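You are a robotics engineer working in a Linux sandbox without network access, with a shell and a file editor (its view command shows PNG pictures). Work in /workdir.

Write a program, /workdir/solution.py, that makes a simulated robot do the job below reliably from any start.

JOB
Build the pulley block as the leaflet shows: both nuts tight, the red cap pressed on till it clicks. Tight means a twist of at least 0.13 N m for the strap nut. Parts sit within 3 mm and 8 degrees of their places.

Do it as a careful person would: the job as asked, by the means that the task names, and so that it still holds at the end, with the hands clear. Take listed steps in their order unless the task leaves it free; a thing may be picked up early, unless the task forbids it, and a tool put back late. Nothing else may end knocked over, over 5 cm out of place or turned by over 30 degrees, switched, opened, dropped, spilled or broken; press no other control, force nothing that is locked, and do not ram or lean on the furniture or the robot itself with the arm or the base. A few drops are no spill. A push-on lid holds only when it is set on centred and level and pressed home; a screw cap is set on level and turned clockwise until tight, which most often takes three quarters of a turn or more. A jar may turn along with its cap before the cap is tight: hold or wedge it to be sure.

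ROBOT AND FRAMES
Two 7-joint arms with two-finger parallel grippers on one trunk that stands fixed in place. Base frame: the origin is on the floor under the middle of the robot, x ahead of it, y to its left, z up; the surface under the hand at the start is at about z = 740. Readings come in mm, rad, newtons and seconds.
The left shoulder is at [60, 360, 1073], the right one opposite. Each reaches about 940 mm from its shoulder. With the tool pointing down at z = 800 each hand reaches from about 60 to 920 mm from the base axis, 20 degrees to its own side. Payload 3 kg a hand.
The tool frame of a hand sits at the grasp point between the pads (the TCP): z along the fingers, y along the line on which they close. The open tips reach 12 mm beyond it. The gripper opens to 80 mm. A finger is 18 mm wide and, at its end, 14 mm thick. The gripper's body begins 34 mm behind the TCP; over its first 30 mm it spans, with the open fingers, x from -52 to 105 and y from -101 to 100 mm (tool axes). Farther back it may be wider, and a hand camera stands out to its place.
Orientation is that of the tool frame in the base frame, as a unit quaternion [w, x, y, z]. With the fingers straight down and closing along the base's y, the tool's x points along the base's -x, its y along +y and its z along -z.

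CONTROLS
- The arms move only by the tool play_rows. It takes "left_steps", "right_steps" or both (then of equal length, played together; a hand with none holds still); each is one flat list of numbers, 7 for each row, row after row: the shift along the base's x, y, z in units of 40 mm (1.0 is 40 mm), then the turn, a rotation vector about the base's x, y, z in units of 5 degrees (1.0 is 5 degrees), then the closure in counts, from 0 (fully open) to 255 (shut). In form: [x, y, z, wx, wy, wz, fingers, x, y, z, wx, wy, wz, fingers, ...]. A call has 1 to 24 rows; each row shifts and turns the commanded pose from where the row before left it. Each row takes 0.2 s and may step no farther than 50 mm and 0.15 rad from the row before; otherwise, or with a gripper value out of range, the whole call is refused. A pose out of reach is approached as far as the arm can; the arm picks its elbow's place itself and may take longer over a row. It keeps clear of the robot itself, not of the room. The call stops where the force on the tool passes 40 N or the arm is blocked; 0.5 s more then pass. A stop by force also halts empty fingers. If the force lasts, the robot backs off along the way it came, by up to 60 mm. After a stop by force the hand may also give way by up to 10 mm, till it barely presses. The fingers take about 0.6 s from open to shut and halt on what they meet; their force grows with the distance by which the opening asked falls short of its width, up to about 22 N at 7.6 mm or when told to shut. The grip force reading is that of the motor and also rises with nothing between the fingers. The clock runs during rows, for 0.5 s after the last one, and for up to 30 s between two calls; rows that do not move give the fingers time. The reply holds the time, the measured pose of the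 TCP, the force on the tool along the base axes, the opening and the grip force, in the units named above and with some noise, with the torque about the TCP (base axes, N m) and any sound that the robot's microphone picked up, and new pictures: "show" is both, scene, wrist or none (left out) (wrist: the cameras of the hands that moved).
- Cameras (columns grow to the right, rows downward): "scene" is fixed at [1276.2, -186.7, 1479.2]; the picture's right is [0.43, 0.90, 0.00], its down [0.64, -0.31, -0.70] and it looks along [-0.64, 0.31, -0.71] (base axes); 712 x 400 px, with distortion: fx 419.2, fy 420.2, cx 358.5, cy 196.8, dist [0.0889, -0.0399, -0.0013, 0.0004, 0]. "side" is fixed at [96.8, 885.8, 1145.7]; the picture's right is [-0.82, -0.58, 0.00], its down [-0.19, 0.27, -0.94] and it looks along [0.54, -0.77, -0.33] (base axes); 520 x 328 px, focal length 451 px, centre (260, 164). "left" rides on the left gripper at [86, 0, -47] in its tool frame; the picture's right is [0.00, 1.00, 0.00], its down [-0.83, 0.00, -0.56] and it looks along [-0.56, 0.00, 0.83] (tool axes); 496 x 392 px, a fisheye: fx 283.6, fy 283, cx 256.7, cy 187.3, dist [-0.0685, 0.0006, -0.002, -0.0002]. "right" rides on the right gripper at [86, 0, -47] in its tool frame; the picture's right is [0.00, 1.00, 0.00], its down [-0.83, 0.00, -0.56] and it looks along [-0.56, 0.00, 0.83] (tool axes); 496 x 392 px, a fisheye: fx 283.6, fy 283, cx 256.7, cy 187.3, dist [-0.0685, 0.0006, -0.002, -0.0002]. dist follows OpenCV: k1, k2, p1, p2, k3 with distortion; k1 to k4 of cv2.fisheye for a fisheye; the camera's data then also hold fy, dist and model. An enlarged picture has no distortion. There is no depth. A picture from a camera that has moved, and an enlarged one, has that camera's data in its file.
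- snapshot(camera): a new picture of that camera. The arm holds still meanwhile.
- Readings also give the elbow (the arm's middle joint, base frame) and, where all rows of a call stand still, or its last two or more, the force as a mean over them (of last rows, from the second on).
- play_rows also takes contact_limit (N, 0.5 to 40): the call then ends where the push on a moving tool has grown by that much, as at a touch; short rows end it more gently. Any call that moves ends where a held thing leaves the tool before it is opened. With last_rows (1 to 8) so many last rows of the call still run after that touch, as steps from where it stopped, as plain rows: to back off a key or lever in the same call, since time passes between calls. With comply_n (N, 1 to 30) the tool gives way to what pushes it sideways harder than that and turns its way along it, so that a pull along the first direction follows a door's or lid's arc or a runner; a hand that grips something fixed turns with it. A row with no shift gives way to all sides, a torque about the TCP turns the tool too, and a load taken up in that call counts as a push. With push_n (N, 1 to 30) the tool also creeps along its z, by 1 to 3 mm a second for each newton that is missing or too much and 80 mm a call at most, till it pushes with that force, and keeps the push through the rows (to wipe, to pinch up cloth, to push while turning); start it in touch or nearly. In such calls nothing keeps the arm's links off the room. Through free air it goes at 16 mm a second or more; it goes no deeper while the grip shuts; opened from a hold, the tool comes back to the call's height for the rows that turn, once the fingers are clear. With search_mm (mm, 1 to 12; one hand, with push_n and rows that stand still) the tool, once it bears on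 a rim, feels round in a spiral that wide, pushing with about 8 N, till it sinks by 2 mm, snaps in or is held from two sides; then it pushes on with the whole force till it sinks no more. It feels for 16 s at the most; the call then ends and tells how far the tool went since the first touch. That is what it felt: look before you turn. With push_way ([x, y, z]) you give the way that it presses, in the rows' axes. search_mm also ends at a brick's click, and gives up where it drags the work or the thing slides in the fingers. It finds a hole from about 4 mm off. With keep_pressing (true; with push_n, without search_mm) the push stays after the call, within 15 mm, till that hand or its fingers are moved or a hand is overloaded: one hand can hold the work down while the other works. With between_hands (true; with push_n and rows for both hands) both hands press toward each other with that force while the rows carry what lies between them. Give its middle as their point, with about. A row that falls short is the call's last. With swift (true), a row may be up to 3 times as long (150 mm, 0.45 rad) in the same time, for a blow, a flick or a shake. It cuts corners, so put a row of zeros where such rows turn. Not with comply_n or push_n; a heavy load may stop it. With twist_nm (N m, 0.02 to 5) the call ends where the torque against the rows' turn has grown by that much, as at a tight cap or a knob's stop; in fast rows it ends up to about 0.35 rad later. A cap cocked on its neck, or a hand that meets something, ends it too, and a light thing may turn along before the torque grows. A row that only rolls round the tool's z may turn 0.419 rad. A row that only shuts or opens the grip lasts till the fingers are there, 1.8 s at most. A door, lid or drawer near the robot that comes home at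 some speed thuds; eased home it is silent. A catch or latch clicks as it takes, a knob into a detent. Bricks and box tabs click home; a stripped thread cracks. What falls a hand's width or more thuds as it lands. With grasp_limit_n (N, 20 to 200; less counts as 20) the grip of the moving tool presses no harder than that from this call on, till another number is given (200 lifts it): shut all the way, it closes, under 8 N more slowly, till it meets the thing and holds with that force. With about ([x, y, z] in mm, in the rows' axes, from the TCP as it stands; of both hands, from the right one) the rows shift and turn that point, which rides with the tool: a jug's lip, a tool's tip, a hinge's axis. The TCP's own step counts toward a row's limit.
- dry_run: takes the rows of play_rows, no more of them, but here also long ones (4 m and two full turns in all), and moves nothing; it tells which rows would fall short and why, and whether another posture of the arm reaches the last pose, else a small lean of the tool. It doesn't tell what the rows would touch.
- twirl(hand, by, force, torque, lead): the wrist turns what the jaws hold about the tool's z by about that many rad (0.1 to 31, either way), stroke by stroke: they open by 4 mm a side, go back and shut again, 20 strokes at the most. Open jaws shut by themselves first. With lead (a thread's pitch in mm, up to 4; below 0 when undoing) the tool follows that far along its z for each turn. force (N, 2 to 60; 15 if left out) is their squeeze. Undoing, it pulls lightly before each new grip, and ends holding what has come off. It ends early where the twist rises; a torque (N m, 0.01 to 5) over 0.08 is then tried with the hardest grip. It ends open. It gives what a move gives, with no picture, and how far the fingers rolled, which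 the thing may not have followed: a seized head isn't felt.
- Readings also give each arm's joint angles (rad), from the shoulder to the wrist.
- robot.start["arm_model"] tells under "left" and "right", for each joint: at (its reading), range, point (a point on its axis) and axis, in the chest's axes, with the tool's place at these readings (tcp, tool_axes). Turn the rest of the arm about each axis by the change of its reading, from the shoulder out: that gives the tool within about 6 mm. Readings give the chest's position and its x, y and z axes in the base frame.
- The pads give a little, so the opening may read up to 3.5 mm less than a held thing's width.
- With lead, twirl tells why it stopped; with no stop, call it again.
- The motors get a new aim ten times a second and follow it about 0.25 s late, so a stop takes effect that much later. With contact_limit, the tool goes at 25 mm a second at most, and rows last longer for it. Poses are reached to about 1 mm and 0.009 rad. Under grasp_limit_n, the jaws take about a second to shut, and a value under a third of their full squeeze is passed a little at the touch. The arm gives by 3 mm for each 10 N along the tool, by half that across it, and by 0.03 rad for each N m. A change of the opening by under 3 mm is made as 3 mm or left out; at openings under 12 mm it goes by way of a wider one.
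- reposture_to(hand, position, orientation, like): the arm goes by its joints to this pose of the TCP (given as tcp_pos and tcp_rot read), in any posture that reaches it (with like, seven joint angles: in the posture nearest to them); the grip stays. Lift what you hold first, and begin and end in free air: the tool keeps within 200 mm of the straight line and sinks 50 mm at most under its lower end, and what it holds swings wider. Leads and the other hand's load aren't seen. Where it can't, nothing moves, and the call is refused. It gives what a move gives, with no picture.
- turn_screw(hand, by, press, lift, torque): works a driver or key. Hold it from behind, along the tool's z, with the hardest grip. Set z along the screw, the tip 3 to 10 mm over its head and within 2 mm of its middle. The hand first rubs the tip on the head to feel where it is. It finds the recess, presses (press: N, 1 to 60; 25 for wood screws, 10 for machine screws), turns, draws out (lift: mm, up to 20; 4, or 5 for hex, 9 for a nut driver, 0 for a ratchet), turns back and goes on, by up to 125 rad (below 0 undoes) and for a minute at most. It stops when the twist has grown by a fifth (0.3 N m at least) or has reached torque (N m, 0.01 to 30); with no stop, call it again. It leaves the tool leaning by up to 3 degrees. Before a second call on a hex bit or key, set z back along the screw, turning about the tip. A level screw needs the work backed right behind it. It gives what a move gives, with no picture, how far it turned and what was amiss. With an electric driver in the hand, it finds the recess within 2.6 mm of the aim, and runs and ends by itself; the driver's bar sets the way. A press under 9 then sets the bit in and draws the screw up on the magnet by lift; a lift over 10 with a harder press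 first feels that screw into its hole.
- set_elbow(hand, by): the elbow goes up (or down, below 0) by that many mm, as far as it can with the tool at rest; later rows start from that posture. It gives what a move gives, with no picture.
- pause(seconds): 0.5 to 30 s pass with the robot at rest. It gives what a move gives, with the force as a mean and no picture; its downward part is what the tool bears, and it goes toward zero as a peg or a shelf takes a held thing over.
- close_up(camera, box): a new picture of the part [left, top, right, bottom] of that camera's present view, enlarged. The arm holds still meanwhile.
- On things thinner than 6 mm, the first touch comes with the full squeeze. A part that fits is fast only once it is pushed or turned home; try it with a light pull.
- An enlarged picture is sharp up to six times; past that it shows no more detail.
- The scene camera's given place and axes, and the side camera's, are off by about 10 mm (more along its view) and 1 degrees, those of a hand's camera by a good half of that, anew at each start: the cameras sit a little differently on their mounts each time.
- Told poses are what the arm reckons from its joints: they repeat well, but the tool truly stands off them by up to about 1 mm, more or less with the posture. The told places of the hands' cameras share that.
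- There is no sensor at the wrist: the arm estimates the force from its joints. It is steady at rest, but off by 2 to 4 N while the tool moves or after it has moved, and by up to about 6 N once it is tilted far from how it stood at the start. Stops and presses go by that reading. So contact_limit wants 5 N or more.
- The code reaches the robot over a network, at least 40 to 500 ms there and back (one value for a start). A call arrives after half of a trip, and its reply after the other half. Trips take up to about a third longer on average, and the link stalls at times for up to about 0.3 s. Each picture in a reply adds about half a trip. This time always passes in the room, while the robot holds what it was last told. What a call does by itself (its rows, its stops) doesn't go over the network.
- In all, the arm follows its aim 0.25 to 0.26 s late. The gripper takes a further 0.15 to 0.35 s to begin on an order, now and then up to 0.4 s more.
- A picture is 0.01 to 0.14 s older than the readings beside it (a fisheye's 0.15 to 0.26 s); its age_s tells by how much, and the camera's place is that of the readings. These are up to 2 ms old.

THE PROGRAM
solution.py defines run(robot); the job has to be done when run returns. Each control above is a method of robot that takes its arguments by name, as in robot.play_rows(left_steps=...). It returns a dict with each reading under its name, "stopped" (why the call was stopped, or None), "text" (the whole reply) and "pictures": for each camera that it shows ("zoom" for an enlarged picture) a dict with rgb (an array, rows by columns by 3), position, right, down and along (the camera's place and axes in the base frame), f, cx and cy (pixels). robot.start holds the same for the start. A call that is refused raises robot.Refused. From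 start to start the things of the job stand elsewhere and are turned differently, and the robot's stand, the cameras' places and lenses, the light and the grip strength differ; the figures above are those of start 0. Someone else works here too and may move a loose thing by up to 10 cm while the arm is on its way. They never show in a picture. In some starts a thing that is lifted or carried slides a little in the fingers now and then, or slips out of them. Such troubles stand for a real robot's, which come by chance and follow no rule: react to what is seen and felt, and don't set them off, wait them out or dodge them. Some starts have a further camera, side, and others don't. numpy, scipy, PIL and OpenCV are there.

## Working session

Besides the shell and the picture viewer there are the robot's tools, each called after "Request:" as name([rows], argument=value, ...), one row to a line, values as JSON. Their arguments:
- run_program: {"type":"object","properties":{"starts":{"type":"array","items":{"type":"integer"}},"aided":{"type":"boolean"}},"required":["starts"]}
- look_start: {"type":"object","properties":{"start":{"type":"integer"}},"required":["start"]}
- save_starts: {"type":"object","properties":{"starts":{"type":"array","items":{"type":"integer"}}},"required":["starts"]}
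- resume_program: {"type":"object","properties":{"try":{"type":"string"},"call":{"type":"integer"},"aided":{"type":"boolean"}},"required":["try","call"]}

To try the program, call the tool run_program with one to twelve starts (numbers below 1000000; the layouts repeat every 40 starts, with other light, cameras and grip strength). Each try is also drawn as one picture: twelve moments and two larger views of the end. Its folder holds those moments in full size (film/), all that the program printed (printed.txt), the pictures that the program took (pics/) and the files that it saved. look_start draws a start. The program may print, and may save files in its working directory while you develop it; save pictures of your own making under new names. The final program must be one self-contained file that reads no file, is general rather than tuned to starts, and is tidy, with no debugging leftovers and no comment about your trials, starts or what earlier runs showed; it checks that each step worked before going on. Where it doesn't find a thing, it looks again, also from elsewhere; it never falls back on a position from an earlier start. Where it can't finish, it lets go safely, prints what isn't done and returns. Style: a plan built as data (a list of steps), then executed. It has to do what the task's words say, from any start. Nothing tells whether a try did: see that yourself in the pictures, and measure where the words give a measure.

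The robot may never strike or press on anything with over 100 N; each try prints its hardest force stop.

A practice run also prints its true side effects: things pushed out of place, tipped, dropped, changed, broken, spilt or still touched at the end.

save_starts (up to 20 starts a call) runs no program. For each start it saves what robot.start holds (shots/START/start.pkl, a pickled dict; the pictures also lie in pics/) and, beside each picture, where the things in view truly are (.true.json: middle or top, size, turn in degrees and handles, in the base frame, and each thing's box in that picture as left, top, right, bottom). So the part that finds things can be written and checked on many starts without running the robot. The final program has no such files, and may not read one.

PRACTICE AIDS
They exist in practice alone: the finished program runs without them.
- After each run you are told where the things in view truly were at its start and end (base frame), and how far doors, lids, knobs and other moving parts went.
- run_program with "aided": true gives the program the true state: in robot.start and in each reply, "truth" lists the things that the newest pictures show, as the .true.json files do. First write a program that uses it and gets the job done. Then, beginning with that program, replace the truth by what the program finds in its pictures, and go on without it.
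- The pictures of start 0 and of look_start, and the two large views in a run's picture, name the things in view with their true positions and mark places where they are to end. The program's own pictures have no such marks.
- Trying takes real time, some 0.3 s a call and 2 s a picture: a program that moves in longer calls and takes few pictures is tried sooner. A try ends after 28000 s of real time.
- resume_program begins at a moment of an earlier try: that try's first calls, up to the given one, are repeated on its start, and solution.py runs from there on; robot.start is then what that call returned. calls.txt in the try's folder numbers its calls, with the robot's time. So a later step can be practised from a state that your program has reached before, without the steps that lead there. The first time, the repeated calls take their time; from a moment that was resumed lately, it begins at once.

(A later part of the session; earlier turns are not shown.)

```bash
cd /workdir && ls runs/023_start0 runs/023_start6 && grep -n "STEP 19" -A60 runs/023_start0/trace.txt | cut -c1-220; echo; grep -n "STEP 19" -A90 runs/023_start8/trace.txt | cut -c1-220
```

```text
runs/023_start0:
calls.txt
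film.png
fits.pkl
fits0.jpg
fits1.jpg
printed.txt
solution.py
trace.txt

runs/023_start6:
calls.txt
film.png
fits.pkl
fits0.jpg
fits1.jpg
fits2.jpg
fits3.jpg
printed.txt
solution.py
trace.txt
291: 456 1173.8 STEP 19 cap cpu 132
292- 459 1182.7      fit examine cap pic 114 sup 0.78 d [0.1 0.2 0.7] rot [-0.1 -0.2 -0.7]
293- 465 1192.5     play_rows r {'contact_limit': 7.0} tcp [859.6 -72.6 763.4] F [1.2 0.6 2.4] w 28.1    
294- 466 1193.8   fetch cap r (859 -72 764 y30 p17 r0)->(623 -80 765 y59 p11 r0) drop 0 cost 26 RELAY w 17.9 g 22
295- 468 1199.7     play_rows r {'contact_limit': 7.0} tcp [623.6 -80.2 764.8] F [0.8 0.6 1.9] w 17.9    
296- 472 1209.7      fit examine cap pic 115 sup 0.88 d [-0.1 -1.8 0.3] rot [-0.1 0.1 0.4]
297- 475 1216.1     play_rows l {'contact_limit': 7.0} tcp [624.7 -80.8 763.3] F [-1.0 -1.7 1.9] w 27.4    
298- 476 1217.5   fetch cap l (624 -81 763 y-90 p0 r0)->(715 99 849 y-72 p0 r0) drop 0 cost 0 w 18.2 g 22
299- 478 1221.1      fit load cap pic 116 sup 0.71 d [0.4 0.1 -0.2] rot [-0.7 -0.6 -0.0]
300- 479 1221.1      fit pins PINS pic 117 sup 0.52 d [0.0 -0.0 -0.2] rot [0.0 0.0 6.2]
301- 479 1221.1      base [715.3 99.5 749.1] 98.9
302- 485 1230.9     play_rows l {'contact_limit': 7.0} tcp [715.3 99.4 850.6] F [0.5 -0.7 6.7] w 18.2    
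303- 485 1230.9   bring True bottom 86.9 lat [0.2 -0.3]
304- 486 1232.1     play_rows l {} tcp [715.6 99.2 850.5] F [0.0 -0.5 10.0] w 18.2    
305- 487 1233.3     play_rows l {} tcp [715.9 99.1 850.3] F [-0.5 -0.6 13.2] w 18.2    
306- 488 1234.5     play_rows l {} tcp [716.0 99.0 850.2] F [-1.5 0.1 16.6] w 18.0    
307- 489 1235.7     play_rows l {} tcp [716.4 98.7 849.2] F [-2.5 0.0 18.3] w 18.0    
308- 490 1236.8     play_rows l {} tcp [716.2 98.8 848.2] F [-0.7 -0.7 19.4] w 18.0    
309- 491 1238.0     play_rows l {} tcp [716.2 98.7 848.0] F [-1.8 -0.1 22.6] w 18.0    
310- 492 1239.2     play_rows l {} tcp [715.8 98.6 847.0] F [-3.8 0.9 24.7] w 18.0  HEARD:snap  
311- 493 1240.4     play_rows l {} tcp [715.6 98.6 847.0] F [0.2 -0.9 4.5] w 18.0    
312- 494 1241.6     play_rows l {} tcp [715.6 98.6 847.0] F [0.7 -1.2 4.0] w 28.1    
313- 496 1243.8      fit inspect cap pic 118 sup 0.81 d [0.4 -0.7 0.5] rot [-0.5 -0.2 -0.2]
314- 496 1243.8   SEAT cap [-0.8 -0.3 0.5] tilt 0.5 yaw -0.2

283: 446 1153.5 STEP 19 cap cpu 132
284- 449 1162.2      fit examine cap pic 113 sup 0.74 d [0.7 0.1 -1.7] rot [0.8 -0.8 0.3]
285- 449 1162.2      fit examine cap pic 113 sup 0.85 d [-1.5 -0.2 0.5] rot [125.3 8.6 -122.9]
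286- 454 1174.7     play_rows r {'contact_limit': 7.0} tcp [782.4 -113.7 758.5] F [1.2 1.7 1.2] w 28.1    
287- 455 1176.0   fetch cap r (782 -114 757 y-173 p-36 r0)->(519 -133 766 y45 p32 r0) drop 0 cost 44 RELAY w 17.5 g 39
288- 458 1184.7     play_rows r {'contact_limit': 7.0} tcp [519.2 -133.5 768.4] F [-2.0 3.3 2.6] w 17.5    
289- 460 1190.3        JOINTS right [-2.03 0.39 1.77 2.27 -0.46 1.00 0.02] [539 -519 1021]
290- 461 1191.6        JOINTS right [-2.01 0.39 1.76 2.27 -0.46 1.00 0.02] [540 -519 1020]
291- 462 1196.0     reposture_to r {'position': [540.5, -518.6, 1020.4], 'orientation': [0.001, 0.001, 1.0, -0.001], 'like': [0.192, -0.119, 0.099, 2.204, 0.014, 1.056, 0.283]} tcp [540.8 -518.3 1021.0] F [0.5 2.4 -2.9] 
292- 465 1201.8      fit examine cap pic 114 sup 0.86 d [-3.9 -1.4 2.8] rot [-0.2 0.2 1.0]
293- 471 1211.4     play_rows l {'contact_limit': 7.0} tcp [520.3 -130.5 765.5] F [-0.8 1.0 -0.8] w 28.1    
294- 472 1212.8   fetch cap l (520 -130 766 y-90 p0 r0)->(614 50 849 y-71 p0 r0) drop 0 cost 0 w 17.2 g 39
295- 474 1216.5      fit load cap pic 115 sup 0.79 d [-0.3 -1.0 -0.4] rot [-1.3 -0.6 -0.0]
296- 475 1216.5      fit pins PINS pic 116 sup 0.51 d [-0.3 0.1 -0.1] rot [0.0 0.0 6.2]
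297- 475 1216.5      base [614.5 51.1 749.1] 99.3
298- 481 1225.8     play_rows l {'contact_limit': 7.0} tcp [615.0 51.6 860.8] F [-2.0 1.7 -0.4] w 17.0 STOP:stopped in row 3 (left hand): the force on the tool changed by as much as was asked; the commanded pose now lies
299- 484 1229.2      fit load cap pic 117 sup 0.83 d [0.5 -0.3 0.2] rot [0.1 -0.2 -0.0]
300- 485 1229.2      fit pins PINS pic 118 sup 0.56 d [0.2 -0.3 0.2] rot [0.0 -0.0 5.5]
301- 485 1229.2      base [614.7 50.9 749.3] 104.7
302- 488 1234.7     play_rows l {'contact_limit': 7.0} tcp [614.7 51.7 860.7] F [-2.1 1.1 -2.3] w 17.0 STOP:stopped in row 3 (left hand): the force on the tool changed by as much as was asked; the commanded pose now lies
303- 491 1238.0      fit load cap pic 119 sup 0.81 d [-0.2 0.1 -0.0] rot [0.1 -0.1 0.0]
304- 492 1238.0      fit pins PINS pic 120 sup 0.51 d [-0.0 0.1 0.0] rot [0.0 0.0 -6.1]
305- 492 1238.0      base [614.7 51.0 749.3] 98.6
306- 498 1247.2     play_rows l {'contact_limit': 7.0} tcp [615.4 52.0 860.8] F [-0.8 2.4 -2.0] w 17.0 STOP:stopped in row 3 (left hand): the force on the tool changed by as much as was asked; the commanded pose now lies
307- 499 1248.3   bring False bottom 97.6 lat [-0.5 0.8]
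308- 501 1254.6     play_rows l {'contact_limit': 7.0} tcp [494.6 6.6 766.3] F [-2.0 1.9 1.3] w 17.0 STOP:stopped in row 6 (left hand): the force on the tool changed by as much as was asked; the commanded pose now lies o
309- 505 1265.5      fit examine cap pic 121 sup 0.90 d [-0.8 -0.1 2.5] rot [0.4 -0.3 0.6]
310- 509 1272.4     play_rows r {'contact_limit': 7.0} tcp [493.6 5.5 766.4] F [-0.1 1.4 0.1] w 27.6    
311- 510 1273.8   fetch cap r (493 5 765 y59 p0 r0)->(614 51 849 y83 p0 r0) drop 0 cost 0 w 17.0 g 39
312- 512 1277.1      fit load cap pic 122 sup 0.83 d [-0.5 -0.4 1.6] rot [-2.9 -0.0 -0.0]
313- 513 1277.1      fit pins PINS pic 123 sup 0.48 d [0.8 -1.1 -0.4] rot [-0.0 -0.0 5.8]
314- 513 1277.1      base [615.5 49.9 748.9] 104.5
315- 519 1286.4     play_rows r {'contact_limit': 7.0} tcp [616.5 49.8 861.4] F [-1.2 0.3 0.0] w 16.8 STOP:stopped in row 3 (right hand): the force on the tool changed by as much as was asked; the commanded pose now lies
316- 522 1289.7      fit load cap pic 124 sup 0.88 d [-0.1 -0.1 -0.3] rot [-0.2 0.1 0.0]
317- 523 1289.7      fit pins PINS pic 125 sup 0.47 d [-1.2 0.2 0.0] rot [0.0 -0.0 5.8]
318- 523 1289.7      base [614.3 50.1 748.9] 110.2
319- 529 1298.8     play_rows r {'contact_limit': 7.0} tcp [615.0 50.2 861.4] F [0.5 -0.1 -0.5] w 16.8 STOP:stopped in row 3 (right hand): the force on the tool changed by as much as was asked; the commanded pose now lie
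320- 532 1302.2      fit load cap pic 126 sup 0.86 d [0.1 0.1 0.2] rot [-0.0 0.3 0.0]
321- 533 1302.2      fit pins PINS pic 127 sup 0.42 d [0.2 -0.3 0.0] rot [0.0 0.0 -6.1]
322- 533 1302.2      base [614.5 49.8 749.0] 104.2
323- 536 1307.8     play_rows r {'contact_limit': 7.0} tcp [615.6 49.5 861.5] F [-0.3 0.7 0.2] w 16.8 STOP:stopped in row 3 (right hand): the force on the tool changed by as much as was asked; the commanded pose now lies
324- 537 1309.0   bring False bottom 98.9 lat [-0.0 -0.4]
325- 539 1314.6     play_rows r {'contact_limit': 7.0} tcp [539.8 -23.7 766.6] F [0.0 0.4 -0.9] w 16.8 STOP:stopped in row 6 (right hand): the force on the tool changed by as much as was asked; the commanded pose now lie
326- 542 1319.3      fit examine cap pic 128 sup 0.91 d [0.3 1.9 2.7] rot [0.0 -0.6 1.7]
327- 547 1327.4     play_rows r {'contact_limit': 7.0} tcp [539.7 -23.0 766.2] F [1.2 -0.2 -1.5] w 26.9    
328- 548 1328.8   fetch cap r (539 -22 766 y59 p0 r0)->(614 49 848 y74 p0 r0) drop 0 cost 0 w 18.2 g 39
329- 550 1332.1      fit load cap pic 129 sup 0.80 d [-0.5 -0.8 1.3] rot [-2.6 -0.3 -0.0]
330- 551 1332.1      fit pins PINS pic 130 sup 0.53 d [-0.1 0.3 -0.0] rot [0.0 0.0 -6.0]
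331- 551 1332.1      base [614.4 50.1 749.0] 98.2
332- 554 1338.0     play_rows r {'contact_limit': 7.0} tcp [615.5 50.3 860.8] F [0.1 0.3 -0.6] w 18.2 STOP:stopped in row 3 (right hand): the force on the tool changed by as much as was asked; the commanded pose now lies
333- 557 1341.3      fit load cap pic 131 sup 0.79 d [-0.1 0.1 0.0] rot [-0.2 0.6 0.0]
334- 558 1341.3      fit pins PINS pic 132 sup 0.39 d [-0.1 0.4 -0.1] rot [-0.0 -0.0 -6.0]
335- 558 1341.3      base [614.3 50.5 748.8] 92.2
336- 562 1348.1     play_rows r {'contact_limit': 7.0} tcp [615.8 50.2 860.9] F [-0.6 -1.7 -1.4] w 18.2 STOP:stopped in row 3 (right hand): the force on the tool changed by as much as was asked; the commanded pose now li
337- 565 1351.5      fit load cap pic 133 sup 0.78 d [0.0 -0.1 0.2] rot [-0.4 -0.2 0.0]
338- 566 1351.5      fit pins PINS pic 134 sup 0.55 d [-0.0 -0.2 0.3] rot [0.0 -0.0 -5.9]
339- 566 1351.5      base [614.2 50.3 749.1] 86.2
340- 569 1357.2     play_rows r {'contact_limit': 7.0} tcp [615.4 50.0 860.8] F [1.1 0.1 -0.2] w 18.2 STOP:stopped in row 3 (right hand): the force on the tool changed by as much as was asked; the commanded pose now lies
341- 570 1358.3   bring False bottom 98.6 lat [-0.7 -0.4]
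342- 572 1365.3     play_rows r {'contact_limit': 7.0} tcp [494.3 7.3 766.5] F [1.0 -0.4 0.3] w 18.2 STOP:stopped in row 6 (right hand): the force on the tool changed by as much as was asked; the commanded pose now lies 
343- 576 1376.1      fit examine cap pic 135 sup 0.75 d [0.9 0.8 2.4] rot [1.9 3.5 4.0]
344- 582 1385.4     play_rows l {'contact_limit': 7.0} tcp [496.8 5.7 763.2] F [-1.4 2.4 -0.3] w 26.9    
345- 584 1388.1   fetch FAILED
346- 587 1396.7      fit examine cap pic 136 sup 0.05 d [-0.6 3.2 3.6] rot [1.0 0.1 -0.1]
347- 587 1396.7      fit examine cap pic 136 sup 0.08 d [8.6 16.4 2.9] rot [-117.1 21.0 115.5]
348- 587 1396.7 LOST in examine [497 6 756]
349- 590 1405.1      seen cap 0.73 [523 53 757] tilt 0 pic 137
350- 590 1405.1 survey done; missing {} cpu 144
351- 592 1408.2      fit examine cap pic 138 sup 0.78 d [-2.2 -1.6 2.6] rot [0.0 -0.0 0.6]
352- 598 1417.2     play_rows l {'contact_limit': 7.0} tcp [521.6 51.7 765.4] F [-1.8 1.2 -1.9] w 28.1    
353- 599 1418.5   fetch cap l (521 51 766 y0 p0 r0)->(614 50 849 y-78 p0 r0) drop 0 cost 1 w 17.9 g 39
354- 601 1422.5      fit load cap pic 139 sup 0.78 d [-0.0 -0.7 0.6] rot [-0.5 0.4 0.0]
355- 602 1422.5      fit pins PINS pic 140 sup 0.46 d [0.7 0.2 -0.2] rot [0.0 0.0 4.5]
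356- 602 1422.5      base [614.9 50.6 748.9] 90.8
357- 608 1431.8     play_rows l {'contact_limit': 7.0} tcp [615.8 50.8 860.0] F [-1.2 1.1 -0.4] w 17.9 STOP:stopped in row 3 (left hand): the force on the tool changed by as much as was asked; the commanded pose now lies
358- 611 1435.2      fit load cap pic 141 sup 0.82 d [0.1 0.2 -0.0] rot [-0.4 -0.3 0.0]
359- 612 1435.2      fit pins PINS pic 142 sup 0.52 d [0.0 0.5 0.2] rot [-0.0 -0.0 5.9]
360- 612 1435.2      base [614.9 51.1 749.1] 96.7
361- 618 1444.2     play_rows l {'contact_limit': 7.0} tcp [615.1 51.2 860.2] F [-0.4 0.5 -2.1] w 17.9 STOP:stopped in row 3 (left hand): the force on the tool changed by as much as was asked; the commanded pose now lies
362- 621 1447.6      fit load cap pic 143 sup 0.82 d [-0.1 -0.2 -0.1] rot [-0.3 0.1 -0.0]
363- 622 1447.6      fit pins PINS pic 144 sup 0.45 d [-0.1 -0.4 0.0] rot [0.0 0.0 -5.6]
364- 622 1447.6      base [614.8 50.7 749.1] 91.1
365- 628 1456.7     play_rows l {'contact_limit': 7.0} tcp [615.2 51.8 860.1] F [-1.7 1.1 0.2] w 17.9 STOP:stopped in row 3 (left hand): the force on the tool changed by as much as was asked; the commanded pose now lies 
366- 629 1457.8   bring False bottom 97.7 lat [-0.5 -0.7]
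367- 631 1463.4     play_rows l {'contact_limit': 7.0} tcp [523.6 96.0 765.2] F [-2.5 1.7 -2.0] w 17.9 STOP:stopped in row 6 (left hand): the force on the tool changed by as much as was asked; the commanded pose now lies
368- 634 1467.3      fit examine cap pic 145 sup 0.81 d [-1.1 0.7 3.5] rot [0.0 -0.5 -0.3]
369- 640 1476.6     play_rows l {'contact_limit': 7.0} tcp [523.5 96.5 766.7] F [-1.0 1.3 0.0] w 28.1    
370- 641 1477.9   fetch cap l (523 96 766 y-45 p0 r0)->(614 50 848 y-73 p0 r0) drop 0 cost 0 w 17.7 g 39
371- 643 1481.6      fit load cap pic 146 sup 0.76 d [-0.2 -0.6 -0.1] rot [-0.6 -0.3 -0.0]
372- 644 1481.6      fit pins PINS pic 147 sup 0.53 d [-0.1 0.3 -0.1] rot [-0.0 0.0 6.1]
373- 644 1481.6      base [614.7 51.0 749.0] 97.2
```

View /workdir/runs/023_start0/film.png

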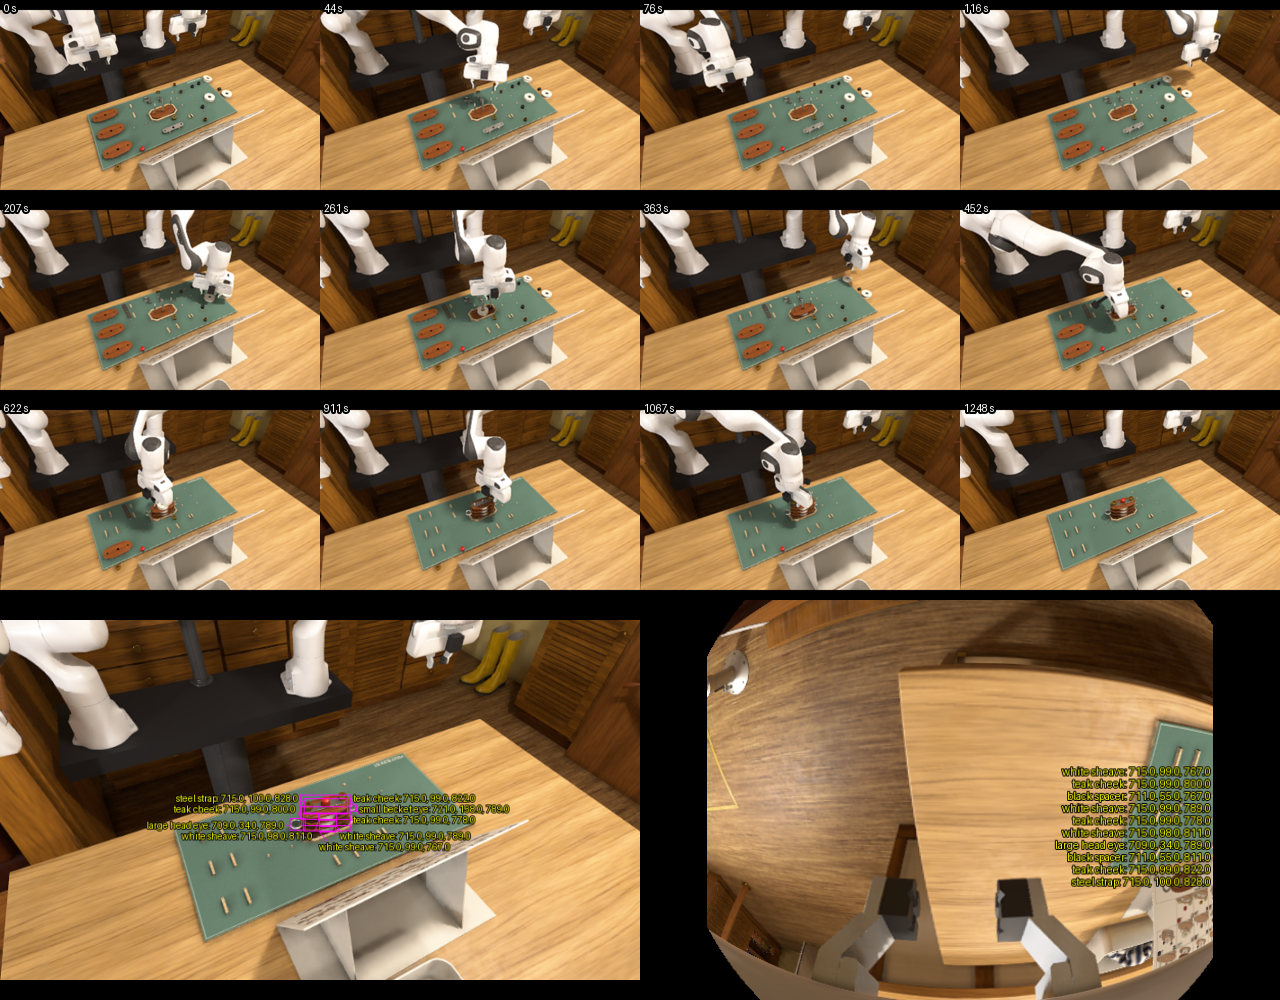

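```bash
cd /workdir && ls runs/023_start8/*.jpg runs/023_start6/*.jpg; grep -n "STEP 19" -A32 runs/023_start6/trace.txt | cut -c1-200; grep -n "cap" runs/023_start8/trace.txt | head -5; grep -n "cap" runs/023_start1/trace.txt | cut -c1-200
```

```text
runs/023_start6/fits0.jpg
runs/023_start6/fits1.jpg
runs/023_start6/fits2.jpg
runs/023_start6/fits3.jpg
runs/023_start8/fits0.jpg
runs/023_start8/fits1.jpg
runs/023_start8/fits2.jpg
runs/023_start8/fits3.jpg
348: 513 1314.5 STEP 19 cap cpu 197
349- 556 1374.3      seen cap 0.25 [564 359 757] tilt 91 pic 134
350- 556 1374.3      seen cap 0.19 [564 321 758] tilt 86 pic 134
351- 556 1374.3      seen cap 0.20 [563 347 759] tilt 88 pic 129
352- 556 1374.3      seen cap 0.25 [901 -120 746] tilt 3 pic 146
353- 556 1374.3      seen cap 0.23 [563 297 762] tilt 87 pic 134
354- 556 1374.3      seen cap 0.22 [558 -296 758] tilt 87 pic 138
355- 556 1374.3      seen cap 0.14 [561 -292 757] tilt 90 pic 143
356- 556 1374.3      seen cap 0.04 [918 -154 749] tilt 90 pic 141
357- 556 1374.3      seen cap 0.09 [863 -308 759] tilt 89 pic 140
358- 556 1374.3      seen cap 0.62 [904 -114 748] tilt 97 pic 141
359- 556 1374.3 survey done; missing {} cpu 200
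360- 558 1381.9      fit examine cap pic 147 sup 0.23 d [1.1 -1.7 -0.7] rot [-0.1 0.0 -2.3]
361- 558 1381.9      fit examine cap pic 147 sup 0.53 d [2.0 0.5 -1.4] rot [0.8 0.0 -1.5]
362- 564 1392.3     play_rows r {'contact_limit': 7.0} tcp [901.6 -116.0 756.9] F [0.0 -0.9 2.6] w 28.1    
363- 565 1393.7   fetch cap r (901 -115 755 y-180 p-36 r0)->(609 97 767 y105 p-22 r0) drop 0 cost 42 RELAY w 18.4 g 22
364- 567 1401.3     play_rows r {'contact_limit': 7.0} tcp [610.0 96.8 769.1] F [-0.4 1.5 2.7] w 18.4    
365- 571 1411.5      fit examine cap pic 148 sup 0.71 d [1.7 0.4 2.9] rot [-0.2 -0.3 -0.7]
366- 574 1417.7     play_rows l {'contact_limit': 7.0} tcp [611.7 96.3 766.1] F [-0.7 -1.8 3.3] w 27.5    
367- 575 1419.1   fetch cap l (611 95 766 y-59 p0 r0)->(714 48 848 y-64 p0 r0) drop 0 cost 0 w 18.1 g 22
368- 577 1422.5      fit load cap pic 149 sup 0.78 d [0.3 -0.6 -0.1] rot [-0.2 -1.0 0.0]
369- 578 1422.5      fit pins PINS pic 150 sup 0.58 d [-0.3 0.2 -0.1] rot [0.0 0.0 0.2]
370- 578 1422.5      base [714.5 48.8 748.8] 85.5
371- 582 1429.6     play_rows l {'contact_limit': 7.0} tcp [715.1 49.5 860.7] F [-1.8 -1.7 2.1] w 18.1 STOP:stopped in row 3 (left hand): the force on the tool changed by as much as was asked; the com
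372- 585 1432.9      fit load cap pic 151 sup 0.83 d [0.4 0.3 -0.9] rot [-0.3 0.8 0.0]
373- 586 1432.9      fit pins PINS pic 152 sup 0.52 d [0.5 0.1 0.3] rot [-0.0 -0.0 6.4]
374- 586 1432.9      base [715.0 48.9 749.1] 91.8
375- 592 1442.3     play_rows l {'contact_limit': 7.0} tcp [714.7 49.1 861.7] F [-2.0 -1.8 0.6] w 17.6 STOP:stopped in row 2 (left hand): the force on the tool changed by as much as was asked; the com
376- 595 1445.7      fit load cap pic 153 sup 0.86 d [-0.4 -0.0 0.4] rot [-0.6 -0.5 -0.0]
377- 596 1445.7      fit pins PINS pic 154 sup 0.49 d [-0.4 0.1 -0.1] rot [0.0 0.0 -6.2]
378- 596 1445.7      base [714.5 49.0 749.0] 85.6
379- 599 1451.4     play_rows l {'contact_limit': 7.0} tcp [715.0 48.9 861.4] F [-2.3 -1.5 1.0] w 17.3 STOP:stopped in row 3 (left hand): the force on the tool changed by as much as was asked; the com
380- 600 1452.5   bring False bottom 98.4 lat [-0.5 -0.5]
10:  72  122.8      seen cap 0.79 [792 -114 746] tilt 87 pic 21
27:  72  122.8      seen cap 0.10 [755 -298 759] tilt 88 pic 15
35:  72  122.8      seen cap 0.49 [394 560 750] tilt 90 pic 31
283: 446 1153.5 STEP 19 cap cpu 132
284: 449 1162.2      fit examine cap pic 113 sup 0.74 d [0.7 0.1 -1.7] rot [0.8 -0.8 0.3]
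7:  69  116.0      seen cap 0.73 [843 25 748] tilt 87 pic 22
23:  69  116.0      seen cap 0.11 [804 -399 759] tilt 92 pic 15
25:  69  116.0      seen cap 0.14 [806 300 758] tilt 92 pic 28
34:  69  116.0      seen cap 0.14 [515 200 758] tilt 89 pic 25
38:  69  116.0      seen cap 0.14 [700 -400 749] tilt 93 pic 14
44:  69  116.0      seen cap 0.09 [802 -400 751] tilt 87 pic 14
45:  69  116.0      seen cap 0.10 [579 -400 749] tilt 93 pic 13
46:  69  116.0      seen cap 0.06 [811 -396 750] tilt 91 pic 15
48:  69  116.0      seen cap 0.01 [634 -401 755] tilt 87 pic 13
291: 453 1201.6 STEP 19 cap cpu 139
292: 455 1207.2      fit examine cap pic 116 sup 0.65 d [0.5 0.9 -0.5] rot [-0.2 -0.9 0.1]
293: 455 1207.2      fit examine cap pic 116 sup 0.65 d [0.5 0.9 1.8] rot [-1.0 89.1 0.8]
295: 461 1218.7   fetch cap l (839 25 755 y1 p24 r0)->(544 191 765 y-59 p17 r0) drop 0 cost 70 RELAY w 17.6 g 31
297: 466 1231.0      fit examine cap pic 117 sup 0.39 d [-1.1 0.2 -0.6] rot [-3.4 -2.5 -0.6]
298: 466 1231.0      fit examine cap pic 117 sup 0.53 d [-1.5 0.7 4.9] rot [44.9 76.9 -49.1]
300: 473 1242.5   fetch cap l (546 186 764 y-60 p-36 r0)->(542 192 765 y-45 p32 r0) drop 0 cost 37 RELAY w 18.0 g 31
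302: 478 1253.4      fit examine cap pic 118 sup 0.77 d [-1.9 2.8 0.8] rot [-0.0 0.2 -0.3]
304: 485 1264.5   fetch cap l (543 192 763 y-59 p0 r0)->(665 -51 848 y-85 p0 r0) drop 0 cost 0 w 18.0 g 30
305: 487 1268.5      fit load cap pic 119 sup 0.69 d [-0.5 -0.7 0.7] rot [-1.4 -0.2 -0.0]
318: 502 1288.0      fit inspect cap pic 121 sup 0.80 d [0.2 -0.3 1.1] rot [-0.3 -0.3 1.4]
319: 502 1288.0   SEAT cap [-0.3 -0.2 1.1] tilt 0.5 yaw 1.4
```

View /workdir/runs/023_start8/fits1.jpg

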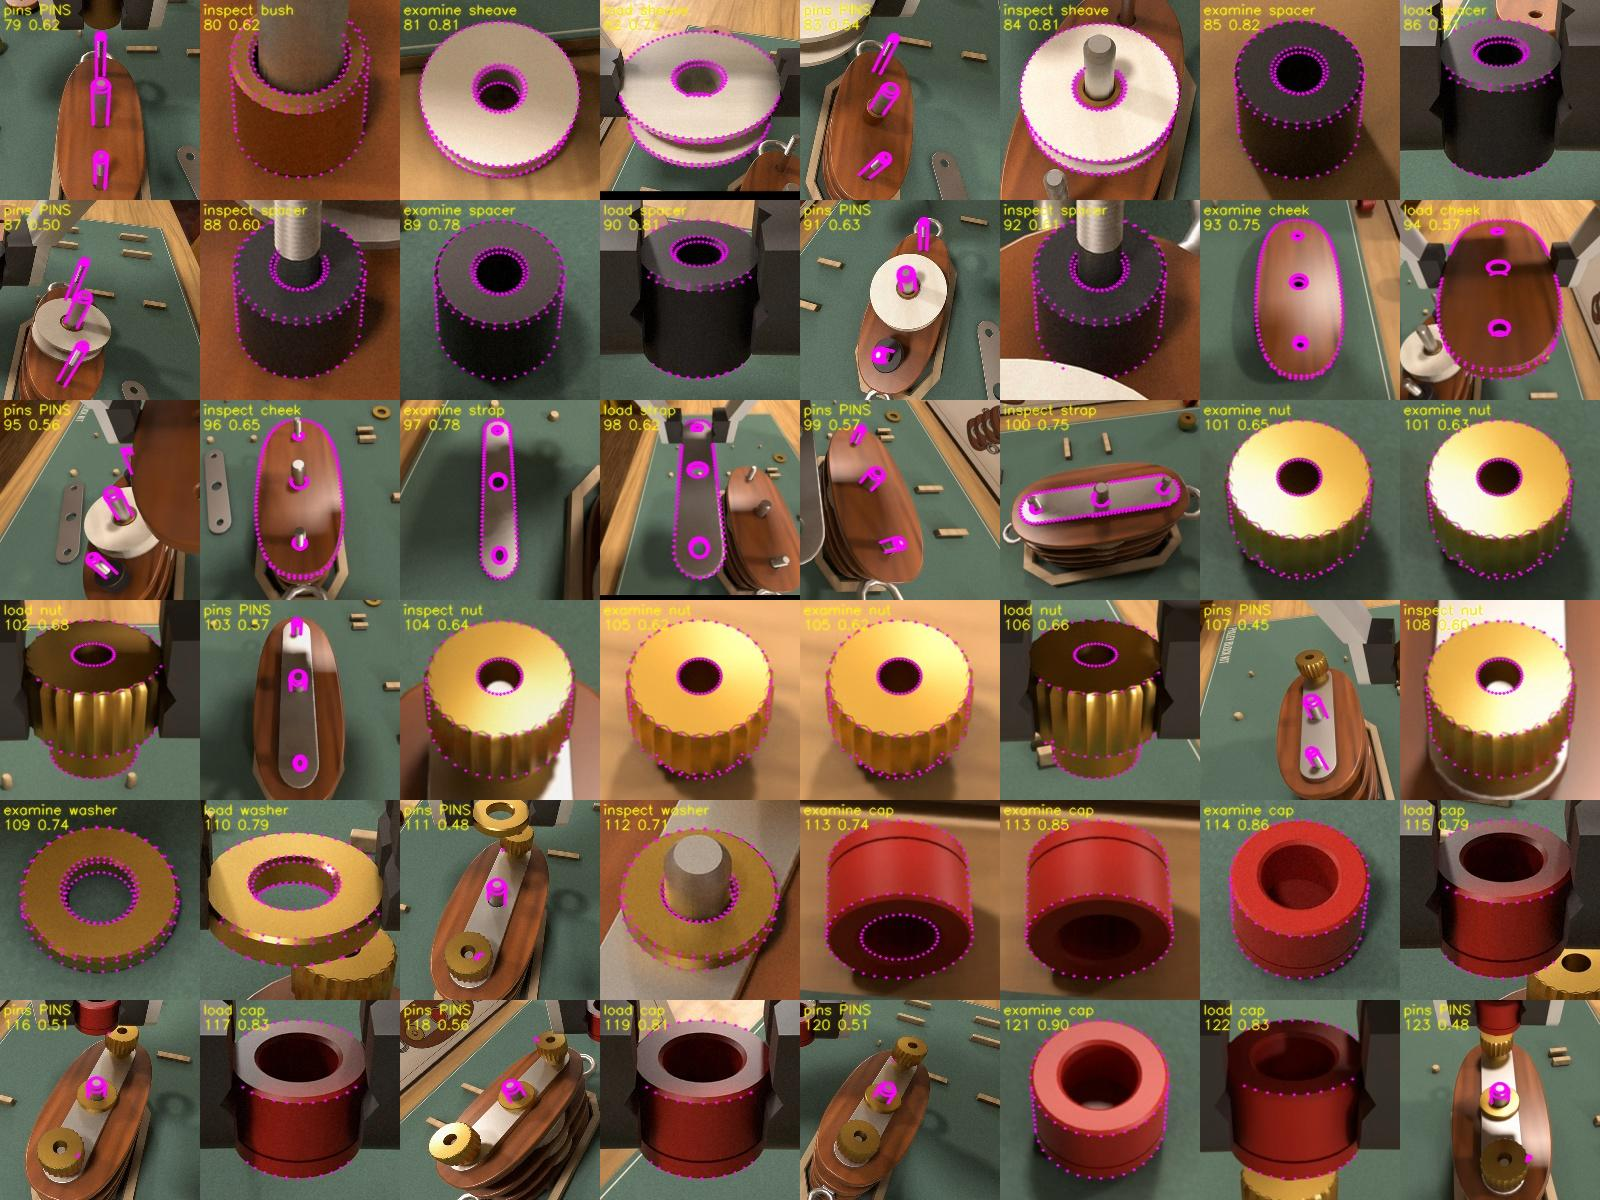

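```bash
cd /workdir && for s in 0 1 3 4 6 8 11 22; do echo == $s; awk '/STEP 7 /,/STEP 9 /' runs/023_start$s/trace.txt | grep -v "seen\|JOINTS\|base \[" | cut -c1-170 | grep -v "play_rows.*    $" | grep "fetch\|load\|bring\|SEAT\|STOP\|LOST\|inspect"; done
```

```text
== 0
 207  400.9   fetch small eye l (636 131 765 y5 p4 r-3)->(715 142 811 y-89 p-6 r0) drop 16 cost 9 w 17.5 g 22
 209  405.4      fit load small eye pic 64 sup 0.72 d [-0.1 -0.0 1.0] rot [-0.2 0.2 0.9]
 214  414.6   bring True bottom 49.8 lat [0.3 0.1]
 217  418.6      fit inspect small eye pic 66 sup 0.72 d [0.2 0.5 -0.5] rot [-3.6 -0.7 0.0]
 217  418.6   SEAT small eye [0.1 -0.3 0.4] tilt 3.7 yaw 0.0
 227  440.1   fetch large eye r (621 68 765 y11 p6 r0)->(715 54 811 y90 p0 r0) drop 16 cost 8 w 17.3 g 22
 229  443.9      fit load large eye pic 68 sup 0.58 d [0.1 0.9 -0.2] rot [-0.8 -0.2 1.0]
 233  451.9   bring True bottom 48.6 lat [-0.1 0.5]
 236  456.1      fit inspect large eye pic 70 sup 0.69 d [0.1 -0.2 -0.2] rot [6.0 -0.3 0.9]
 236  456.1   SEAT large eye [-0.5 -0.2 2.0] tilt 6.1 yaw 0.9
== 1
 248  504.4   fetch small eye r (827 -184 766 y-20 p16 r-10)->(668 -9 811 y-44 p12 r0) drop 15 cost 23 w 17.3 g 32
 250  508.6      fit load small eye pic 69 sup 0.62 d [-0.7 0.2 0.0] rot [-0.6 -2.9 4.6]
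 257  520.6   bring True bottom 49.9 lat [0.5 -0.3]
 260  524.9      fit inspect small eye pic 71 sup 0.72 d [-0.1 0.3 0.1] rot [-5.9 -1.4 0.1]
 260  524.9   SEAT small eye [-0.4 -0.1 1.6] tilt 6.0 yaw -0.0
 266  536.7   fetch large eye r (575 -185 767 y-72 p1 r0)->(665 -94 811 y90 p-6 r0) drop 14 cost 10 w 17.3 g 31
 269  543.7      fit load large eye pic 73 sup 0.62 d [0.2 -0.0 -1.2] rot [-0.9 -1.2 1.4]
 273  552.1   bring True bottom 45.7 lat [-0.1 0.2]
 276  556.4      fit inspect large eye pic 75 sup 0.64 d [-0.5 0.3 -0.6] rot [5.6 -0.2 0.7]
 276  556.4   SEAT large eye [-0.9 -0.7 1.5] tilt 5.6 yaw 0.7
== 3
 231  406.2   fetch small eye l (523 62 765 y-41 p5 r0)->(613 93 811 y-89 p-6 r0) drop 16 cost 7 w 16.9 g 44
 233  409.9      fit load small eye pic 67 sup 0.70 d [-0.6 -0.6 0.3] rot [0.8 0.1 -2.2]
 240  419.7   bring True bottom 49.3 lat [-0.2 -0.4]
 243  423.3      fit inspect small eye pic 69 sup 0.71 d [-0.1 0.6 0.5] rot [-3.4 0.8 -0.0]
 243  423.3   SEAT small eye [0.2 0.2 1.3] tilt 3.5 yaw -0.0
 253  441.3   fetch large eye r (559 -67 765 y74 p-5 r0)->(614 7 811 y90 p-6 r0) drop 14 cost 6 w 17.1 g 44
 255  444.5      fit load large eye pic 71 sup 0.62 d [0.6 0.3 0.1] rot [-0.0 -0.4 2.1]
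 259  451.4   bring True bottom 47.3 lat [0.0 0.4]
 262  455.1      fit inspect large eye pic 73 sup 0.67 d [-0.2 -0.3 -0.3] rot [5.8 0.1 0.4]
 262  455.1   SEAT large eye [-0.3 -0.3 1.8] tilt 5.8 yaw 0.4
== 4
 234  524.7   fetch small eye l (644 54 765 y13 p9 r4)->(715 43 811 y-119 p0 r0) drop 15 cost 13 w 16.2 g 30
 236  530.4      fit load small eye pic 79 sup 0.39 d [-0.1 1.4 -1.3] rot [-1.8 2.0 2.6]
 243  542.5   bring True bottom 46.9 lat [0.1 -0.4]
 246  546.8      fit inspect small eye pic 81 sup 0.71 d [3.9 -0.7 -0.1] rot [-4.8 1.7 -11.2]
 246  546.8   SEAT small eye [-1.0 -0.9 1.2] tilt 5.1 yaw -11.1
== 6
 240  487.7   fetch small eye l (616 -38 765 y-99 p-4 r0)->(714 92 811 y90 p5 r0) drop 16 cost 12 w 17.6 g 22
 243  495.5      fit load small eye pic 72 sup 0.62 d [-0.3 -0.8 0.8] rot [0.2 -0.1 -0.4]
 248  504.7   bring True bottom 48.4 lat [-0.0 -0.5]
 251  511.3      fit inspect small eye pic 74 sup 0.65 d [-0.3 1.3 0.4] rot [-3.2 0.9 0.2]
 251  511.3   SEAT small eye [0.9 0.3 1.2] tilt 3.4 yaw 0.2
 261  533.0   fetch large eye r (638 17 765 y-25 p11 r-3)->(713 7 812 y120 p6 r0) drop 16 cost 16 w 16.5 g 22
 264  539.7      fit load large eye pic 76 sup 0.27 d [3.9 0.8 -0.3] rot [-0.1 -0.3 0.4]
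 266  541.8      fit load large eye pic 77 sup 0.25 d [-0.6 -0.4 1.0] rot [-0.5 -0.4 0.7]
 268  544.3      fit load large eye pic 78 sup 0.31 d [3.5 0.7 -0.0] rot [0.0 0.2 0.4]
 268  544.3   bring False bottom 135.4 lat [-51.6 -30.3]
 279  565.1   fetch large eye r (638 -10 764 y53 p0 r1)->(714 5 812 y90 p-6 r0) drop 16 cost 7 w 17.6 g 22
 281  568.4      fit load large eye pic 80 sup 0.58 d [-0.6 1.2 0.2] rot [-0.8 0.8 -0.6]
 285  576.5   bring True bottom 50.1 lat [0.2 0.1]
 288  580.8      fit inspect large eye pic 82 sup 0.67 d [0.1 -0.3 -0.7] rot [6.2 -0.3 1.3]
 288  580.8   SEAT large eye [-0.4 -0.4 1.6] tilt 6.2 yaw 1.4
== 8
 227  444.6   fetch small eye r (473 33 765 y27 p-5 r0)->(614 94 811 y90 p6 r0) drop 16 cost 7 w 17.2 g 39
 229  447.9      fit load small eye pic 66 sup 0.62 d [-0.5 -0.3 0.2] rot [0.3 0.1 -1.7]
 233  455.9   bring True bottom 47.8 lat [-0.1 0.2]
 236  461.0      fit inspect small eye pic 68 sup 0.55 d [-0.1 1.1 0.7] rot [-1.4 0.2 -0.2]
 236  461.0   SEAT small eye [0.9 0.1 1.0] tilt 1.4 yaw -0.2
 244  474.6   fetch large eye r (676 -46 764 y1 p0 r0)->(614 6 811 y75 p-6 r0) drop 16 cost 9 w 16.3 g 39
 246  478.4      fit load large eye pic 70 sup 0.37 d [-0.7 0.5 0.3] rot [-0.9 -1.3 0.6]
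 250  486.4   bring True bottom 48.6 lat [0.4 0.6]
 253  490.5      fit inspect large eye pic 72 sup 0.52 d [0.8 0.1 -0.8] rot [5.5 -0.8 1.8]
 253  490.5   SEAT large eye [-0.7 0.3 1.2] tilt 5.6 yaw 1.8
== 11
 215  405.3   fetch small eye l (712 -72 766 y-18 p4 r0)->(765 143 811 y-89 p-6 r0) drop 14 cost 7 w 17.3 g 26
 217  409.2      fit load small eye pic 64 sup 0.65 d [-0.2 0.1 0.2] rot [0.5 0.1 0.6]
 222  418.0   bring True bottom 47.9 lat [-0.1 0.4]
 225  421.8      fit inspect small eye pic 66 sup 0.69 d [0.5 0.3 0.6] rot [-2.0 -0.8 -0.0]
 225  421.8   SEAT small eye [0.1 -0.6 1.1] tilt 2.2 yaw -0.0
 234  436.0   fetch large eye l (642 70 764 y-103 p0 r2)->(765 57 811 y75 p-6 r0) drop 16 cost 13 w 17.0 g 26
 237  443.6      fit load large eye pic 68 sup 0.56 d [0.1 0.6 -0.0] rot [1.3 0.4 -0.5]
 242  452.6   bring True bottom 48.4 lat [0.1 0.0]
 245  456.4      fit inspect large eye pic 70 sup 0.50 d [0.7 -0.9 0.1] rot [5.4 1.0 1.9]
 245  456.4   SEAT large eye [0.3 -0.1 2.1] tilt 5.5 yaw 1.8
== 22
 231  408.6   fetch small eye r (571 -74 765 y-26 p-4 r2)->(664 -6 811 y105 p6 r0) drop 16 cost 11 w 16.2 g 35
 233  413.8      fit load small eye pic 67 sup 0.50 d [0.6 -0.5 0.5] rot [-0.1 0.1 -3.1]
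 238  421.8   bring True bottom 48.4 lat [-0.5 0.3]
 241  427.4      fit inspect small eye pic 69 sup 0.60 d [0.3 0.4 0.1] rot [-5.1 2.0 -1.0]
 241  427.4   SEAT small eye [-0.2 0.2 1.4] tilt 5.4 yaw -0.9
 251  446.7   fetch large eye l (513 -24 765 y7 p0 r0)->(664 -92 811 y-90 p6 r0) drop 16 cost 8 w 17.2 g 35
 253  450.7      fit load large eye pic 71 sup 0.62 d [-0.4 -0.6 0.0] rot [-0.6 -0.7 -0.9]
 257  457.9   bring True bottom 48.4 lat [-0.5 -0.2]
 260  461.6      fit inspect large eye pic 73 sup 0.42 d [-2.7 -0.6 0.2] rot [0.5 1.8 -7.3]
 260  461.6   SEAT large eye [0.7 -0.3 0.3] tilt 1.8 yaw -7.3
```

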